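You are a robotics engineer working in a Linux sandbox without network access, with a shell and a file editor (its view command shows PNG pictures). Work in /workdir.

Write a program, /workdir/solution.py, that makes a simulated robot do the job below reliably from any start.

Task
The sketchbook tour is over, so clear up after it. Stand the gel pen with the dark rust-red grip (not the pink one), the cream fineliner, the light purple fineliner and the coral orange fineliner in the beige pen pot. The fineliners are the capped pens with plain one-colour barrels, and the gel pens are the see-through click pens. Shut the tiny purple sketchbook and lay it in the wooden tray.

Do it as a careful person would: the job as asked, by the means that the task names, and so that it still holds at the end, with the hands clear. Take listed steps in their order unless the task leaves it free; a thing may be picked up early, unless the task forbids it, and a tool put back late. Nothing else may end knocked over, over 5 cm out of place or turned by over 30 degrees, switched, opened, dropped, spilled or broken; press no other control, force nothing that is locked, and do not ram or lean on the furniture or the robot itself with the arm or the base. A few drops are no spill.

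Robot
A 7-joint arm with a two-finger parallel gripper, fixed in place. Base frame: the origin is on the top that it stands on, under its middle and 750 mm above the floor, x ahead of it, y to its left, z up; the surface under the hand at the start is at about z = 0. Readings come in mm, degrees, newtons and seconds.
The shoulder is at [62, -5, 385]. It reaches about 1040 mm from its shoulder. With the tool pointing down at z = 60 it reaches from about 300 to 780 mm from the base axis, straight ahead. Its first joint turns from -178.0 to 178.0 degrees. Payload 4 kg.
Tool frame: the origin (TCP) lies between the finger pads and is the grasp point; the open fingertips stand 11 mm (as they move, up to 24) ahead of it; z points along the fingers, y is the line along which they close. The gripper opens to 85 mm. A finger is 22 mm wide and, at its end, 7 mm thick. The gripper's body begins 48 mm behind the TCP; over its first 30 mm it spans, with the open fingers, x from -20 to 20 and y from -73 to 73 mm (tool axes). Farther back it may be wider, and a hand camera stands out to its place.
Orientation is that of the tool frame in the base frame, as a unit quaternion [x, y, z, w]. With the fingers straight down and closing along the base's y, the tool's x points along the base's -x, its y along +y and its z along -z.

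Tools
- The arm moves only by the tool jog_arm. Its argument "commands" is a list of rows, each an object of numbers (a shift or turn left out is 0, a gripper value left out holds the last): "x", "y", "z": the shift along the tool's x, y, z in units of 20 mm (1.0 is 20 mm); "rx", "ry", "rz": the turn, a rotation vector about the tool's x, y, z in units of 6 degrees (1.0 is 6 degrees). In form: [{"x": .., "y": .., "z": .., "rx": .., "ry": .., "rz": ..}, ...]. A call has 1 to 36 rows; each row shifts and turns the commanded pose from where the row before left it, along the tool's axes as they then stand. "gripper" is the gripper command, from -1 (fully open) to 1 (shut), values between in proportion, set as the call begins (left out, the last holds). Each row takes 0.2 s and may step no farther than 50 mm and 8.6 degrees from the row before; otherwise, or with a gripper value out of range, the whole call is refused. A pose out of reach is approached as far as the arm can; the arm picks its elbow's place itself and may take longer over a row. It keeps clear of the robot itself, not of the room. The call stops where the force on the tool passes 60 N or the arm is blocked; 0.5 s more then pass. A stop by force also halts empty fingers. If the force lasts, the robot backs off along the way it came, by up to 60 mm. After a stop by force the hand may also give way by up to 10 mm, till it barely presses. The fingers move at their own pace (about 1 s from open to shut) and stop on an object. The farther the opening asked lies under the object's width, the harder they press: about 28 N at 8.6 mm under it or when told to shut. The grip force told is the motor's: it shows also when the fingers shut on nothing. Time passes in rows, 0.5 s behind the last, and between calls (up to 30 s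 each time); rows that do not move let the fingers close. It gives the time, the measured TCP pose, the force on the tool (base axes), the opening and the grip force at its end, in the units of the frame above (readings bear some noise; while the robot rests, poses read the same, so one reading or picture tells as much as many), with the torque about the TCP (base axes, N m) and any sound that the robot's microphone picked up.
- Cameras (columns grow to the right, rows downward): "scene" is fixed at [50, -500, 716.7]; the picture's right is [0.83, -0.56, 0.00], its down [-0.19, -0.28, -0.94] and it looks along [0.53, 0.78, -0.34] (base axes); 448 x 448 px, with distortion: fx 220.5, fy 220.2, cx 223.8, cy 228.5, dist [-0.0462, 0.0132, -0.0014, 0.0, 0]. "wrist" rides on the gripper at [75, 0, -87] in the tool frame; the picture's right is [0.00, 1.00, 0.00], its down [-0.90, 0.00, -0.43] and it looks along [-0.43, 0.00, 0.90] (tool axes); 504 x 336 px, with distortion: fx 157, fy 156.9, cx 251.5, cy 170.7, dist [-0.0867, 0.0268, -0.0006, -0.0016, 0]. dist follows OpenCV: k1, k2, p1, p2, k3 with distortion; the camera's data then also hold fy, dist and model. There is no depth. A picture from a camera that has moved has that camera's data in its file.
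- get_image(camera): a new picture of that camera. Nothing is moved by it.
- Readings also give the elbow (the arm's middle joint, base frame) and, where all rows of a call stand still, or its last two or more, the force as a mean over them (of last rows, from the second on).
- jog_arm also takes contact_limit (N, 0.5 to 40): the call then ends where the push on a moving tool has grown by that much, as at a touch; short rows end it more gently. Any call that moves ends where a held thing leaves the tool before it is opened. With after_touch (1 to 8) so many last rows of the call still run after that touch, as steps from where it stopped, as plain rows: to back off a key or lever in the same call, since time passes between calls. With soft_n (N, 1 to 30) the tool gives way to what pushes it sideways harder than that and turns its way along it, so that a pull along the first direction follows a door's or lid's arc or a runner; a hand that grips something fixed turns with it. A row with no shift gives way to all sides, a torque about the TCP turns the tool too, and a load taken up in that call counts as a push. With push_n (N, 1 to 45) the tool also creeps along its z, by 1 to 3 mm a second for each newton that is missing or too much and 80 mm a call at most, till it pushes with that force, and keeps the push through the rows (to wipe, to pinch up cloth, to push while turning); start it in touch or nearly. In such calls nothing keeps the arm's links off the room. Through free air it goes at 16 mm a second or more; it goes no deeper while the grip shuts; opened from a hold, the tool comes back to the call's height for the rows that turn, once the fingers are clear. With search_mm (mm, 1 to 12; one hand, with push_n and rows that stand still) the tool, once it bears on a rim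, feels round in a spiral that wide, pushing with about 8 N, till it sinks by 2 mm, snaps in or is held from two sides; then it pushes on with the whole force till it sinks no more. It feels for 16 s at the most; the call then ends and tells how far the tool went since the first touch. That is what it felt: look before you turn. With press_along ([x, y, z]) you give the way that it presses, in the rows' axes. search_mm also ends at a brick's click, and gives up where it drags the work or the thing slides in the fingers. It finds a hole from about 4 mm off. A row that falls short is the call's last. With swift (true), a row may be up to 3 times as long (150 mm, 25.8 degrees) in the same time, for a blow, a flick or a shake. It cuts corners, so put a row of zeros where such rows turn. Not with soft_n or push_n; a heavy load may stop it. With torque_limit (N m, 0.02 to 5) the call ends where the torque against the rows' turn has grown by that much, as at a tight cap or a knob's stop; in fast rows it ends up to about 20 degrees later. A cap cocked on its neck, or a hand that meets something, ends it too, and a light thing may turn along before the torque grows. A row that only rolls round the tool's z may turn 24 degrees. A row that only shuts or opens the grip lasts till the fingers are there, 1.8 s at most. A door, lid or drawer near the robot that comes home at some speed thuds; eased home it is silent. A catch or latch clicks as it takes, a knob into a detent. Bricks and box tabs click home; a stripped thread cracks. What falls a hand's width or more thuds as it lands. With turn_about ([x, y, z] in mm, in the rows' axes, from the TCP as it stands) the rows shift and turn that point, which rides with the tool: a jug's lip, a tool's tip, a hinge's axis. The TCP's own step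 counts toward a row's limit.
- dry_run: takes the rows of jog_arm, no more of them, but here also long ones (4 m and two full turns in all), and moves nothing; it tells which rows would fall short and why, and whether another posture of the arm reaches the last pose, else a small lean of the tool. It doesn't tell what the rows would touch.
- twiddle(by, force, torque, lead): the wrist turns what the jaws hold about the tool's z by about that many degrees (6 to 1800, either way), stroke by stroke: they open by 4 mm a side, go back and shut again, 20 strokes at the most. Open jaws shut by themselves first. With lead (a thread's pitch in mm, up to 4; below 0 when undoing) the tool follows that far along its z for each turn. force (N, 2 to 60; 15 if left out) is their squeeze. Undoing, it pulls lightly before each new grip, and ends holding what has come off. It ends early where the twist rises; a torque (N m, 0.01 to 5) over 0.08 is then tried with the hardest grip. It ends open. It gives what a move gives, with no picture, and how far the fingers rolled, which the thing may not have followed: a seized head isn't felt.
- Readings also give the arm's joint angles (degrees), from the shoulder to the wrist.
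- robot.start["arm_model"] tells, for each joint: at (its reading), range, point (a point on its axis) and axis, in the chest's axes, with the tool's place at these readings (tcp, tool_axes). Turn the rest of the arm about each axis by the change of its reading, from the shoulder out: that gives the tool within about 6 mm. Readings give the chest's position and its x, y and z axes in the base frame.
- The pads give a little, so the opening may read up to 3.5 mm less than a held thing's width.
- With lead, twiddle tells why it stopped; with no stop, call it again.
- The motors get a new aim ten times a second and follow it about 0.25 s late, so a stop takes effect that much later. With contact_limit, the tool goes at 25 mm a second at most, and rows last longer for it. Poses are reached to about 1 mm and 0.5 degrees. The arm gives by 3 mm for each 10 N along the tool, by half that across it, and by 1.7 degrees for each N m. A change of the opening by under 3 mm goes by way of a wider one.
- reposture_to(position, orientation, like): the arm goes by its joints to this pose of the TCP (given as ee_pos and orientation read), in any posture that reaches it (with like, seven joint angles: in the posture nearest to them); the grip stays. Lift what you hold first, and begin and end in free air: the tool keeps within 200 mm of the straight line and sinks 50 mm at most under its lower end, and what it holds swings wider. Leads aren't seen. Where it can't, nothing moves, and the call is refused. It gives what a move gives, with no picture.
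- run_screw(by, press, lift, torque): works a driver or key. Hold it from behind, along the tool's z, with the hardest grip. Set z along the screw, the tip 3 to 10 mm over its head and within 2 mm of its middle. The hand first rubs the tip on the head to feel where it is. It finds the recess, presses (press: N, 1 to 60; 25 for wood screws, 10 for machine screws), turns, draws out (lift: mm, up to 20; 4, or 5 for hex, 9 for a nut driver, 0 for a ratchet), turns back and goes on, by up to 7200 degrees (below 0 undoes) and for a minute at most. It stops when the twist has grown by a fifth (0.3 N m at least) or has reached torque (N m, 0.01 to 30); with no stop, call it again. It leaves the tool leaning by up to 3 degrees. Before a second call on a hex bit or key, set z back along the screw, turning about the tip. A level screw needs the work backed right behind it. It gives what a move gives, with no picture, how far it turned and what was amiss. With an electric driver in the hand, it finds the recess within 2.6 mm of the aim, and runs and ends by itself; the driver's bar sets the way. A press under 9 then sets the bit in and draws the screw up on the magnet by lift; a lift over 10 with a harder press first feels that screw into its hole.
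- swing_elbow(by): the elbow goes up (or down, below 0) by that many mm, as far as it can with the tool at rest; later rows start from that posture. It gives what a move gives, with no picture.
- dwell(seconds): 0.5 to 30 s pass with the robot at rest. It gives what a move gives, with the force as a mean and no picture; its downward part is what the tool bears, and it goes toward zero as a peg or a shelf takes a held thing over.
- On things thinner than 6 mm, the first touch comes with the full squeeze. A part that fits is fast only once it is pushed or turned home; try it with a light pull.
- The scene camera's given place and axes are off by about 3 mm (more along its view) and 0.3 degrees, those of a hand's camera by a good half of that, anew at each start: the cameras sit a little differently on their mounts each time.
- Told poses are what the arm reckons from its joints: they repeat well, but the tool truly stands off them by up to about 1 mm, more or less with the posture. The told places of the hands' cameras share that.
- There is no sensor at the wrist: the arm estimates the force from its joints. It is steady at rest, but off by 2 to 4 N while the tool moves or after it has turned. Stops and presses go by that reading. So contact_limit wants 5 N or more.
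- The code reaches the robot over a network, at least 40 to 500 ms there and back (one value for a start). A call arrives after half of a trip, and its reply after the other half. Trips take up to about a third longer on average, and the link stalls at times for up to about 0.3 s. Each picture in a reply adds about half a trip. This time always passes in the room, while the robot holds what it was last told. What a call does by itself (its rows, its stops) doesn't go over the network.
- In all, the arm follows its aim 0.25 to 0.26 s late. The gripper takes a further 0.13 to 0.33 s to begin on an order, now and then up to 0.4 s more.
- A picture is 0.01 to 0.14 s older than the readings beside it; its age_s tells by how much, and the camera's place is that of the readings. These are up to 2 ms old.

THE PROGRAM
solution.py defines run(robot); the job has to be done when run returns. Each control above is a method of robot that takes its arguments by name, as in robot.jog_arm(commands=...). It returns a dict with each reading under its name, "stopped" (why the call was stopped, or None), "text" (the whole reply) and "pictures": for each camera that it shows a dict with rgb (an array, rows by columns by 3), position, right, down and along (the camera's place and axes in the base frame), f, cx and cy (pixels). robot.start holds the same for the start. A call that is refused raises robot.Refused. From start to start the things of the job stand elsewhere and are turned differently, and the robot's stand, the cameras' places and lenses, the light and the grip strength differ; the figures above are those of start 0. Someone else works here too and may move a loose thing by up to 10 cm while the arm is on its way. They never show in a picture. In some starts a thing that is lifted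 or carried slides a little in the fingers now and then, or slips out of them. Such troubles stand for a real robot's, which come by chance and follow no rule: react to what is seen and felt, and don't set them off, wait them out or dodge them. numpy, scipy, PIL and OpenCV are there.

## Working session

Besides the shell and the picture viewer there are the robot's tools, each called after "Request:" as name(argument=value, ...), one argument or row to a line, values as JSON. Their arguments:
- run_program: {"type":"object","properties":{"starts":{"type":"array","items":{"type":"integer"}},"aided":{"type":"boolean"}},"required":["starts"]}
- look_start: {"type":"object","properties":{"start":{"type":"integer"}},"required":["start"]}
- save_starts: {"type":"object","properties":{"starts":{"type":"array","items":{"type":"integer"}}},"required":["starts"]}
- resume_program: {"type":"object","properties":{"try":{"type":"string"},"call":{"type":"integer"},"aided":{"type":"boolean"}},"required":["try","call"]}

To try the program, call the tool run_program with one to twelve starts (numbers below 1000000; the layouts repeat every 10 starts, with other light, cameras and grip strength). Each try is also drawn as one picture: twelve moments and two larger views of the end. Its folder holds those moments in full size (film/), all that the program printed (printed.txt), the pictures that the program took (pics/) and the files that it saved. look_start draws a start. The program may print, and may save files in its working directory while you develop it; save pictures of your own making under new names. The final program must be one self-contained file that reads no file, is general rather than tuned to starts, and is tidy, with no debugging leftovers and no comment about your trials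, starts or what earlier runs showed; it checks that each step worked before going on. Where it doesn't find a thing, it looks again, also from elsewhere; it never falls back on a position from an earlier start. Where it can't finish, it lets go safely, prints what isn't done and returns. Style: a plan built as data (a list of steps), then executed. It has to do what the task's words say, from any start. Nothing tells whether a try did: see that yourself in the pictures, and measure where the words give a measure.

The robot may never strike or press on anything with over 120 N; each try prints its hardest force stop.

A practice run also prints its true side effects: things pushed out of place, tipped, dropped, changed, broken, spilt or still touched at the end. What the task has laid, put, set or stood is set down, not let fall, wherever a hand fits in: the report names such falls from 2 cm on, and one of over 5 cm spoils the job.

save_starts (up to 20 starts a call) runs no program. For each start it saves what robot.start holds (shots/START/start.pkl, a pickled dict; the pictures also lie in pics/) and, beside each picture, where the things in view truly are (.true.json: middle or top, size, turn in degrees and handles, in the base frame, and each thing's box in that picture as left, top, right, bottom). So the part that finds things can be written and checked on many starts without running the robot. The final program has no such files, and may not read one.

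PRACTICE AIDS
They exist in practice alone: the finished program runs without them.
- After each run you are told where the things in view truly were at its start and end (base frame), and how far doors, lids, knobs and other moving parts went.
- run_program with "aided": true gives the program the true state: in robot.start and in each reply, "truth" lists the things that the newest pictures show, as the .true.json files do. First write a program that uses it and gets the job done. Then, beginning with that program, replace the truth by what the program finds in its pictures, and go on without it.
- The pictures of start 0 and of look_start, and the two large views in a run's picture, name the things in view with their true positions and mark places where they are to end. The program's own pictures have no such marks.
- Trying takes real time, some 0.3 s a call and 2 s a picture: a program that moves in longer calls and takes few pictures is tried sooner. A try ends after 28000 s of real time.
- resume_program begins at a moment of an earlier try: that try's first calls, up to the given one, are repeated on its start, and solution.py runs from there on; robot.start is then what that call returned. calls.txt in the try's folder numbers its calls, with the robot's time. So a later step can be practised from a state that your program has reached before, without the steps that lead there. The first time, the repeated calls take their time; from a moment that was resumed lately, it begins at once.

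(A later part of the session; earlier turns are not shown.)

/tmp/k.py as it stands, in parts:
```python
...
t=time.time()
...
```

View /workdir/v/a.png

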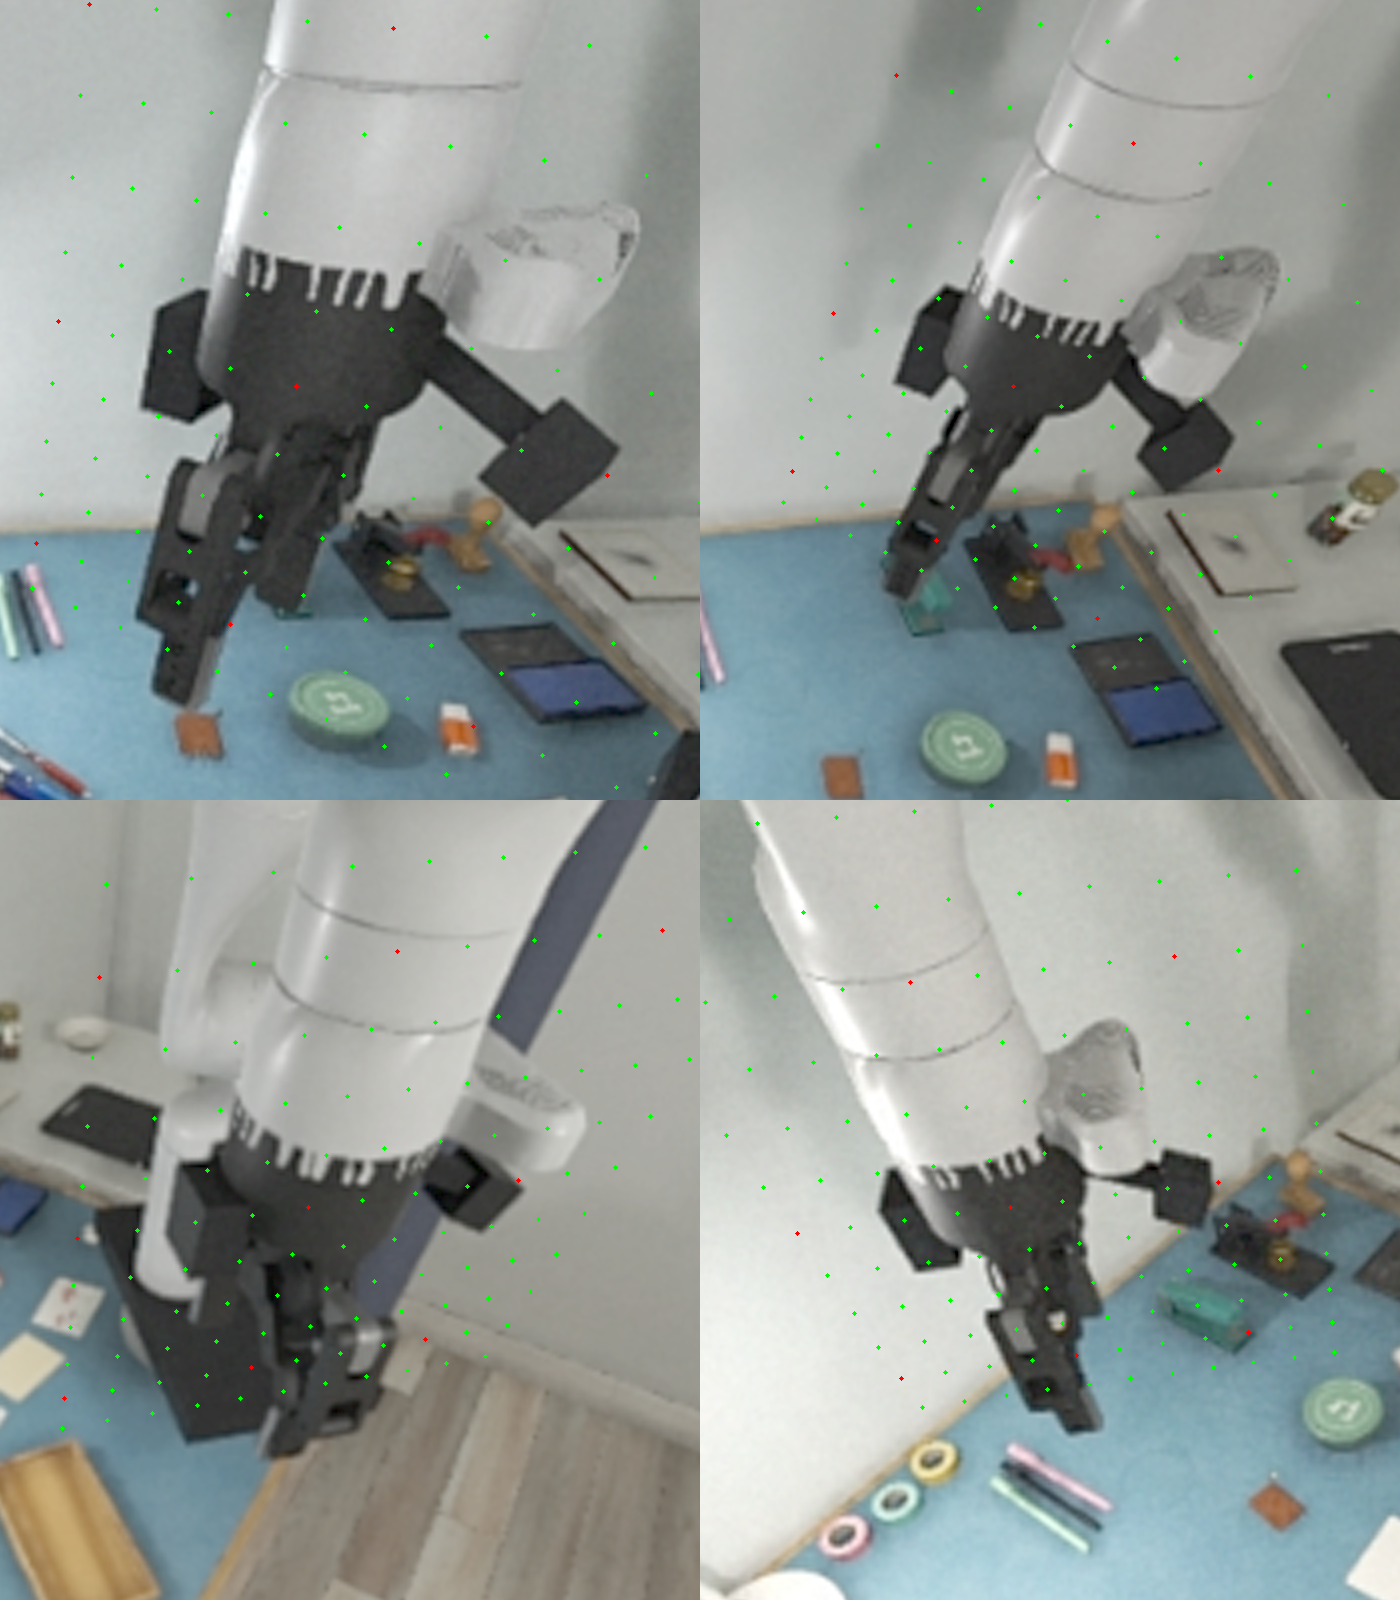

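View /workdir/v/b.png

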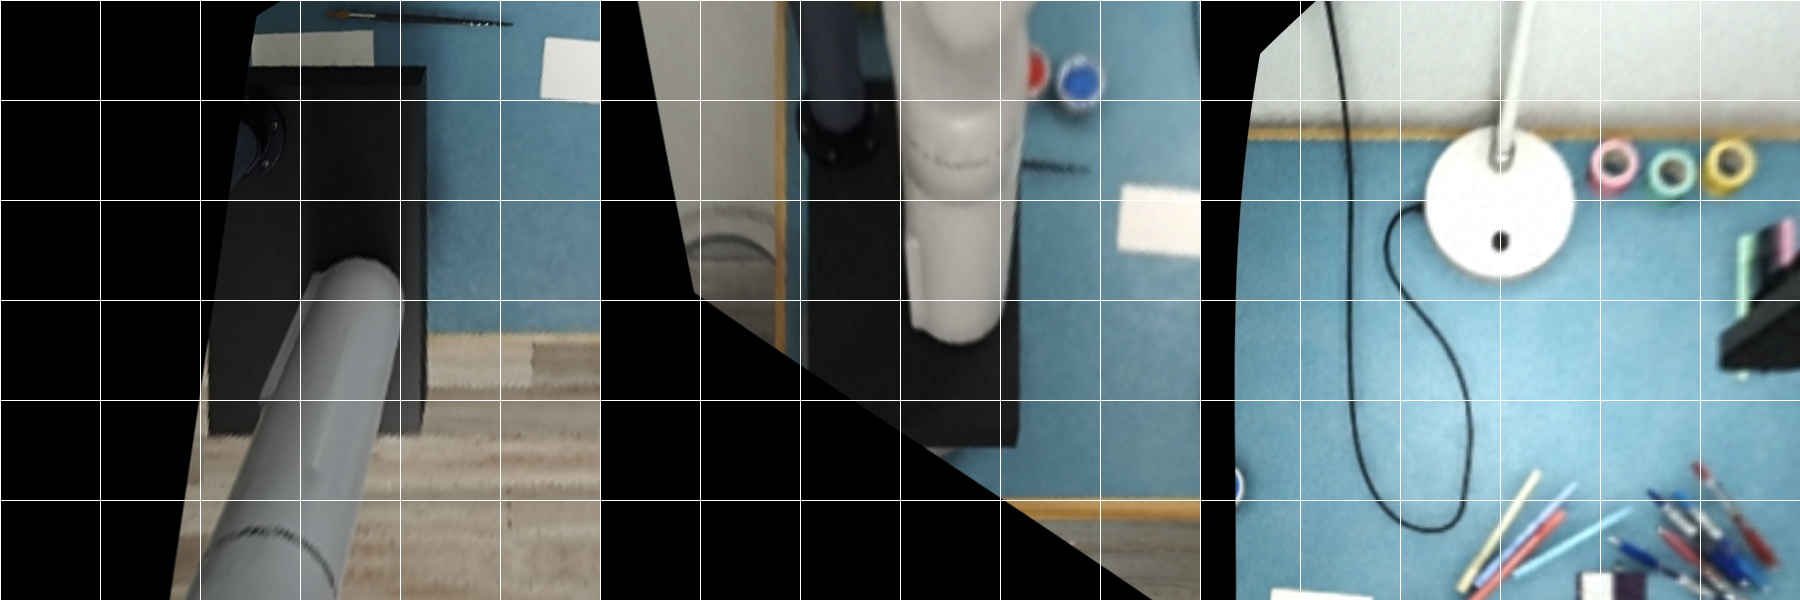

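```bash
cd /workdir; mkdir -p src; cat > src/a_head.py <<'EOF'
"""Clears the desk: four pens go into the pen pot, the tiny sketchbook is shut and laid in the tray.

Lengths are in mm and angles in degrees, in the robot's base frame unless a name says otherwise.
"""
from collections import namedtuple
from itertools import product

import cv2
import numpy as np
from scipy import ndimage
from scipy.optimize import least_squares, minimize
from scipy.spatial.transform import Rotation

UP = np.array([0.0, 0.0, 1.0])


class Setback(Exception):
    """An attempt did not work out; the step may be tried again."""


def heading(azimuth):
    """Level unit vector(s) of the given azimuth(s)."""
    angle = np.radians(azimuth)
    return np.stack([np.cos(angle), np.sin(angle), np.zeros_like(angle)], -1)


def azimuth_of(vector):
    return float(np.degrees(np.arctan2(vector[1], vector[0])))


def at_height(point, z):
    return np.array([point[0], point[1], z], float)


def apart(a, b):
    """Level distance of two points."""
    return float(np.hypot(a[0] - b[0], a[1] - b[1]))


def turn(axis, angle):
    return Rotation.from_euler(axis, angle, degrees=True).as_matrix()


def tool_axes(azimuth, pitch=0.0, roll=0.0):
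    """Fingers down and the camera towards the azimuth; pitch swings the fingers to that side."""
    side = heading(azimuth)
    return np.column_stack([side, np.cross(-UP, side), -UP]) @ turn("y", pitch) @ turn("x", roll)


EOF
cat > src/b_arm.py <<'EOF'
# ---------------------------------------------------------------- moving

Pose = namedtuple("Pose", "position axes")
Option = namedtuple("Option", "cost poses detail")
Column = namedtuple("Column", "centre radius bottom top")

FULL_OPENING = 85.0
CLUTTER_HEIGHT = 45.0
STAND_BOX = np.array([[-100.0, -145.0, 0.0], [125.0, 220.0, 105.0]])
# The hand as balls in the tool frame: x, y, z, radius.
HAND_BALLS = np.array([[82, 0, -102, 24], [-45, 0, -100, 22], [60, 30, -150, 25], [60, -30, -150, 25],
                       [0, 0, -70, 32], [0, 45, -62, 24], [0, -45, -62, 24], [0, 0, -110, 42],
                       [0, 0, -170, 45], [0, 0, -240, 48]], float)


def fingertip_reach(opening):
    """How far the fingertips stand ahead of the TCP at this opening."""
    return float(np.interp(opening, [0, 17, 35, 50, 65, 75, 85], [24.2, 24.2, 23.3, 21.4, 18.2, 15.2, 11.2]))


class Kinematics:
    """The arm's model, to choose postures and paths before moving."""

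    def __init__(self, start):
        model, chest = start["arm_model"], np.array(start["chest position"])
        self.zero = np.array(model["at"])
        self.limits = np.array(model["range"])
        self.points = np.array(model["point"]) + chest
        self.axes = np.array(model["axis"]) / np.linalg.norm(model["axis"], axis=1, keepdims=True)
        self.tool = Pose(np.array(model["tcp"]) + chest,
                         Rotation.from_matrix(np.array(model["tool_axes"]).T).as_matrix())
        self.base = at_height(self.points[0], 0)

    def forward(self, joints):
        """The tool's pose, and a point and the axis of every joint."""
        total, shift, points, axes = np.eye(3), np.zeros(3), [], []
        turns = Rotation.from_rotvec(self.axes * (joints - self.zero)[:, None], degrees=True).as_matrix()
        for point, axis, own in zip(self.points, self.axes, turns):
            points.append(total @ point + shift)
            axes.append(total @ axis)
            shift = shift + total @ (point - own @ point)
            total = total @ own
        return Pose(total @ self.tool.position + shift, total @ self.tool.axes), np.array(points), np.array(axes)

    def solve(self, pose, seed, free=(0, 1, 3, 4, 5, 6)):
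        """Joints near the seed that give the pose, or None. With three free joints, only the wrist is placed."""
        joints, free = np.array(seed, float), list(free)
        hand_length = np.linalg.norm(self.tool.position - self.points[5])
        for _ in range(40):
            now, points, axes = self.forward(joints)
            if len(free) == 3:
                error = (pose.position - hand_length * pose.axes[:, 2] - points[5]) / 300
                slope = np.cross(axes, points[5] - points).T[:, free] / 300
            else:
                error = np.r_[(pose.position - now.position) / 300,
                              Rotation.from_matrix(pose.axes @ now.axes.T).as_rotvec()]
                slope = np.vstack([np.cross(axes, now.position - points).T / 300, axes.T])[:, free]
            if np.linalg.norm(error) < 2e-3:
                return joints
            step = np.linalg.solve(slope.T @ slope + 1e-3 * np.eye(len(free)), slope.T @ error)
            joints[free] += np.degrees(step * min(1.0, 0.4 / (np.abs(step).max() + 1e-9)))
        return None

    def postures(self, pose):
        """Postures with the elbow well up that give the pose."""
        bearing = azimuth_of(pose.position - 300 * pose.axes[:, 2] - self.base)
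        for swivel in (0, -20, 20, -40, 40):
            arm = self.solve(pose, [bearing, 45, swivel, 85, 0, 0, 0], free=(0, 1, 3))
            if arm is None:
                return
            rest = self.forward(arm)[0].axes.T @ pose.axes
            a, b, c = Rotation.from_matrix(rest).as_euler("ZYZ", degrees=True)
            for wrist in ([-a, -b, -c], [180 - a, b, 180 - c]):
                joints = self.solve(pose, np.r_[arm[:4], (np.array(wrist) + 180) % 360 - 180])
                if joints is not None:
                    yield joints

    def margin(self, joints):
        return min((joints - self.limits[:, 0]).min(), (self.limits[:, 1] - joints).min())


class Arm:
    """Moves the tool, clear of the tall things that it has been told of."""

    def __init__(self, robot):
        self.robot = robot
        self.state = robot.start
        self.model = Kinematics(robot.start)
        self.obstacles = {}
        self.load = np.zeros((0, 4))

    @property
    def pose(self):
        return Pose(np.array(self.state["ee_pos"], float), Rotation.from_quat(self.state["orientation"]).as_matrix())

    @property
    def joints(self):
        return np.array(self.state["joint angles"], float)

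    @property
    def opening(self):
        return self.state["gripper_width"]

    def clearance(self, joints, opening, floor=None):
        """The least gap between hand, forearm and load and the obstacles."""
        pose, points, _ = self.model.forward(joints)
        half, tip = opening / 2, fingertip_reach(opening)
        fingers = [[0, side * (half + out), tip - back, radius]
                   for side in (-1, 1) for out, back, radius in ((2, 10, 12), (10, 36, 16), (20, 60, 20))]
        hand = np.vstack([HAND_BALLS, fingers, self.load])
        centres = np.vstack([hand[:, :3] @ pose.axes.T + pose.position, np.linspace(points[5], points[3], 5)])
        radii = np.r_[hand[:, 3], np.full(5, 52.0)]
        gaps = [np.linalg.norm(centres - np.clip(centres, *STAND_BOX), axis=1)]
        for column in self.obstacles.values():
            beside = np.linalg.norm(centres[:, :2] - column.centre[:2], axis=1) - column.radius
            beyond = np.maximum(centres[:, 2] - column.top, column.bottom - centres[:, 2])
            gaps.append(np.hypot(np.maximum(beside, 0), np.maximum(beyond, 0))
                        + np.minimum(np.maximum(beside, beyond), 0))
        if floor is not None:
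            gaps.append(centres[:, 2] - floor)
        return float((np.min(gaps, axis=0) - radii).min())

    def strain(self, joints, poses, opening):
        """What it costs to run through the poses from this posture; infinite where that cannot be done."""
        worst = 0.0
        for pose in poses:
            joints = self.model.solve(pose, joints)
            if joints is None:
                return np.inf
            margin, gap = self.model.margin(joints), self.clearance(joints, opening)
            if margin < 5 or gap < 2:
                return np.inf
            worst = max(worst, 0.8 * abs(joints[2]) + 6 * max(0, 22 - margin)
                        + 4 * max(0, 18 - abs(joints[5])) + 4 * max(0, 25 - gap))
        return worst

    def choose(self, options, opening):
        """The best of the options that can be carried out, and the posture to begin it in."""
        least, best = np.inf, None
        for option in sorted(options, key=lambda option: option.cost):
            if option.cost >= least:
                break
            for joints in self.model.postures(option.poses[0]):
                cost = option.cost + 0.12 * np.abs(joints - self.joints).sum()
                if cost < least:
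                    cost += self.strain(joints, option.poses, opening)
                if cost < least:
                    least, best = cost, (option, joints)
        if best is None:
            raise Setback("no clear posture reaches there")
        return best

    def jog(self, poses, step=30.0, **extras):
        """Runs straight through the poses, step mm a row; tells whether something stopped the move."""
        rows, here = [], self.pose
        for there in poses:
            shift = there.position - here.position
            spin = Rotation.from_matrix(here.axes.T @ there.axes).as_rotvec(degrees=True)
            count = int(max(1, np.ceil(np.linalg.norm(shift) / step), np.ceil(np.linalg.norm(spin) / 6)))
            for index in range(count):
                axes = here.axes @ Rotation.from_rotvec(spin * index / count, degrees=True).as_matrix()
                row = np.r_[axes.T @ shift / 20, spin / 6] / count
                rows.append(dict(zip(("x", "y", "z", "rx", "ry", "rz"), row.tolist())))
            here = there
        for first in range(0, len(rows), 36):
            self.state = self.robot.jog_arm(commands=rows[first:first + 36], **extras)
            if self.state["stopped"]:
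                return True
        return False

    def move(self, pose, step=30.0):
        if self.jog([pose], step):
            raise Setback(f"a move was stopped ({self.state['stopped']})")
        if np.linalg.norm(self.pose.position - pose.position) > 5:
            raise Setback("a move fell short")

    def shift(self, offset, step=30.0):
        self.move(Pose(self.pose.position + offset, self.pose.axes), step)

    def feel(self, pose, force=6.0):
        """Creeps to the pose; tells whether it touched something on the way."""
        return self.jog([pose], 2.5, contact_limit=force)

    def grip(self, opening):
        command = float(np.clip(1 - 2 * opening / FULL_OPENING, -1, 1))
        self.state = self.robot.jog_arm(commands=[{}], gripper=command)

    def detour(self, joints, lift, pull):
        """The posture with the tool lifted and drawn in towards the base, or None."""
        pose = self.model.forward(joints)[0]
        inward = heading(azimuth_of(self.model.base - pose.position))
        found = self.model.solve(Pose(pose.position + lift * UP + pull * inward, pose.axes), joints, free=(0, 1, 3))
        return found if found is not None and self.model.margin(found) > 1 else None

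    def route(self, goal):
        """Postures that lead to the goal, over the clutter and round the obstacles."""
        def gap(joints):
            return self.clearance(joints, self.opening, CLUTTER_HEIGHT)

        start = self.joints
        wanted = min(30.0, gap(start) - 3, gap(goal) - 3)
        routes = [[goal]]
        for lift, pull in ((40, 0), (0, 80), (80, 30), (130, 50), (60, 160), (190, 80), (150, 200), (60, -100)):
            routes.append([self.detour((start + goal) / 2, lift, pull), goal])
            routes.append([self.detour(start, lift, pull), goal])
            routes.append([self.detour(goal, lift, pull), goal])
            routes.append([self.detour(start, lift, pull), self.detour(goal, lift, pull), goal])
        widest, best = -np.inf, None
        for stops in routes:
            if any(stop is None for stop in stops):
                continue
            least = min(gap(joints) for a, b in zip([start] + stops, stops)
                        for joints in np.linspace(a, b, 4 + int(np.abs(b - a).max() / 5)))
            if least >= wanted:
                return stops
            if least > widest:
                widest, best = least, stops
        if widest < min(wanted, 2.0):
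            raise Setback("no clear way leads there")
        return best

    def travel(self, pose, goal):
        """Goes by the joints to the pose, ending in the goal posture."""
        stops = self.route(goal)
        for stop in stops[:-1]:
            self.reposture(self.model.forward(stop)[0], stop)
        self.reposture(pose, goal)

    def reposture(self, pose, joints, splits=3):
        """One move by the joints; a long or refused one is made in two halves."""
        if np.abs(joints - self.joints)[:6].max() <= 70 or not splits:
            try:
                self.state = self.robot.reposture_to(
                    position=pose.position.tolist(), like=joints.tolist(),
                    orientation=Rotation.from_matrix(pose.axes).as_quat().tolist())
            except self.robot.Refused as refusal:
                if not splits:
                    raise Setback(f"a move was refused ({refusal})") from refusal
            else:
                if self.state["stopped"]:
                    raise Setback(f"a move was stopped ({self.state['stopped']})")
                return
        middle = (self.joints + joints) / 2
        self.reposture(self.model.forward(middle)[0], middle, splits - 1)
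        self.reposture(pose, joints, splits - 1)


EOF
cat > dev/spy.py <<'EOF'
import pickle as _pk
np.set_printoptions(precision=1,suppress=True,linewidth=200)
class Spy:
    """dev only: logs calls and keeps pictures"""
    def __init__(s,robot):
        s.r=robot; s.start=robot.start; s.Refused=robot.Refused; s.last=robot.start; s.shots=[]; s.log=open('log.txt','w')
        for cam,pic in robot.start['pictures'].items(): s.keep(cam,robot.start)
    def keep(s,cam,r):
        s.shots.append({'pic':r['pictures'][cam],'truth':r.get('truth'),'p':np.array(s.last['ee_pos']),'R':Rotation.from_quat(s.last['orientation']).as_matrix(),'w':s.last['gripper_width'],'cam':cam})
    def say(s,*a): print(*a,file=s.log,flush=True)
    def __getattr__(s,name):
        f=getattr(s.r,name)
        def call(**kw):
            try: r=f(**kw)
            except s.Refused as e:
                s.say(name,'REFUSED',e); raise
            if name=='get_image':
                s.keep(kw['camera'],r); s.say('  shot',len(s.shots)-1,kw['camera'])
            elif 'ee_pos' in r:
                s.last=r
                extra={k:v for k,v in r.items() if k not in ('stopped','text','time_s','ee_pos','orientation','wrist_force','moment','gripper_width','gripper_force','joint angles','elbow',"joints allow a turn about the tool's z of",'chest position','chest axes','truth','pictures')}
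                s.say(' ',name[:3],{k:round(v,2) for k,v in kw.items() if k in('gripper','contact_limit')} or '',r['time_s'],r['ee_pos'],'F',r['wrist_force'],'w',r['gripper_width'],'q',np.round(r['joint angles']).astype(int),(r['stopped'] or '')[:90],extra or '')
            return r
        return call
    def save(s): _pk.dump(s.shots,open('shots.pkl','wb'))
_run=run
def run(robot):
    global SPY
    SPY=Spy(robot)
    try: _run(SPY)
    finally: SPY.save()
EOF
cat > dev/collect.py <<'EOF'
CAM=np.array([75,0,-87.])
def run(robot):
    arm=Arm(robot); T={t['name']:t for t in robot.start['truth']}
    pot=np.array(T['pen pot']['centre']); tray=np.array(T['wooden display tray']['centre'])
    if tray[0]>880: f=lambda x,y:np.array([x,y,0.])
    elif tray[0]>800: f=lambda x,y:np.array([x-100,y,0.])
    else: f=lambda x,y:turn('z',-135)@np.array([x-1200,y,0.])
    arm.obstacles={'pot':Column(pot,39,0,88),'shade':Column(f(485,598),190,390,520)}
    def look(p,H,pitches=(0,15,30,45)):
        b=azimuth_of(p-arm.model.base); o=[]
        for pitch,yaw in product(pitches,(0,-45,45,-90,90)):
            R=tool_axes(b+yaw,pitch); c=at_height(p,H)-heading(b+yaw)*H*np.tan(np.radians(max(pitch-15,0)-3))
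            o.append(Option(pitch*2+abs(yaw)*.2,[Pose(c-R@CAM,R)],None))
        op,q=arm.choose(o,85); arm.travel(op.poses[0],q); robot.get_image(camera='wrist')
    look(f(600,220),330,(20,30))
    look(f(510,260),200); look(f(700,255),200); look(f(590,205),170); look(pot,270); look(tray,260)
    b=azimuth_of(pot-arm.model.base); o=[]
    for az in range(0,360,15):
        R=tool_axes(az+180,-65); o.append(Option(0,[Pose(at_height(pot,220)-170*heading(az)-R@CAM,R),Pose(at_height(pot,130)+10*heading(az),R)],None))
    op,q=arm.choose(o,10); arm.travel(op.poses[0],q); arm.grip(10); robot.get_image(camera='wrist')
EOF
cat src/a_head.py src/b_arm.py dev/collect.py dev/spy.py > solution.py
```

```text
(no output)
```

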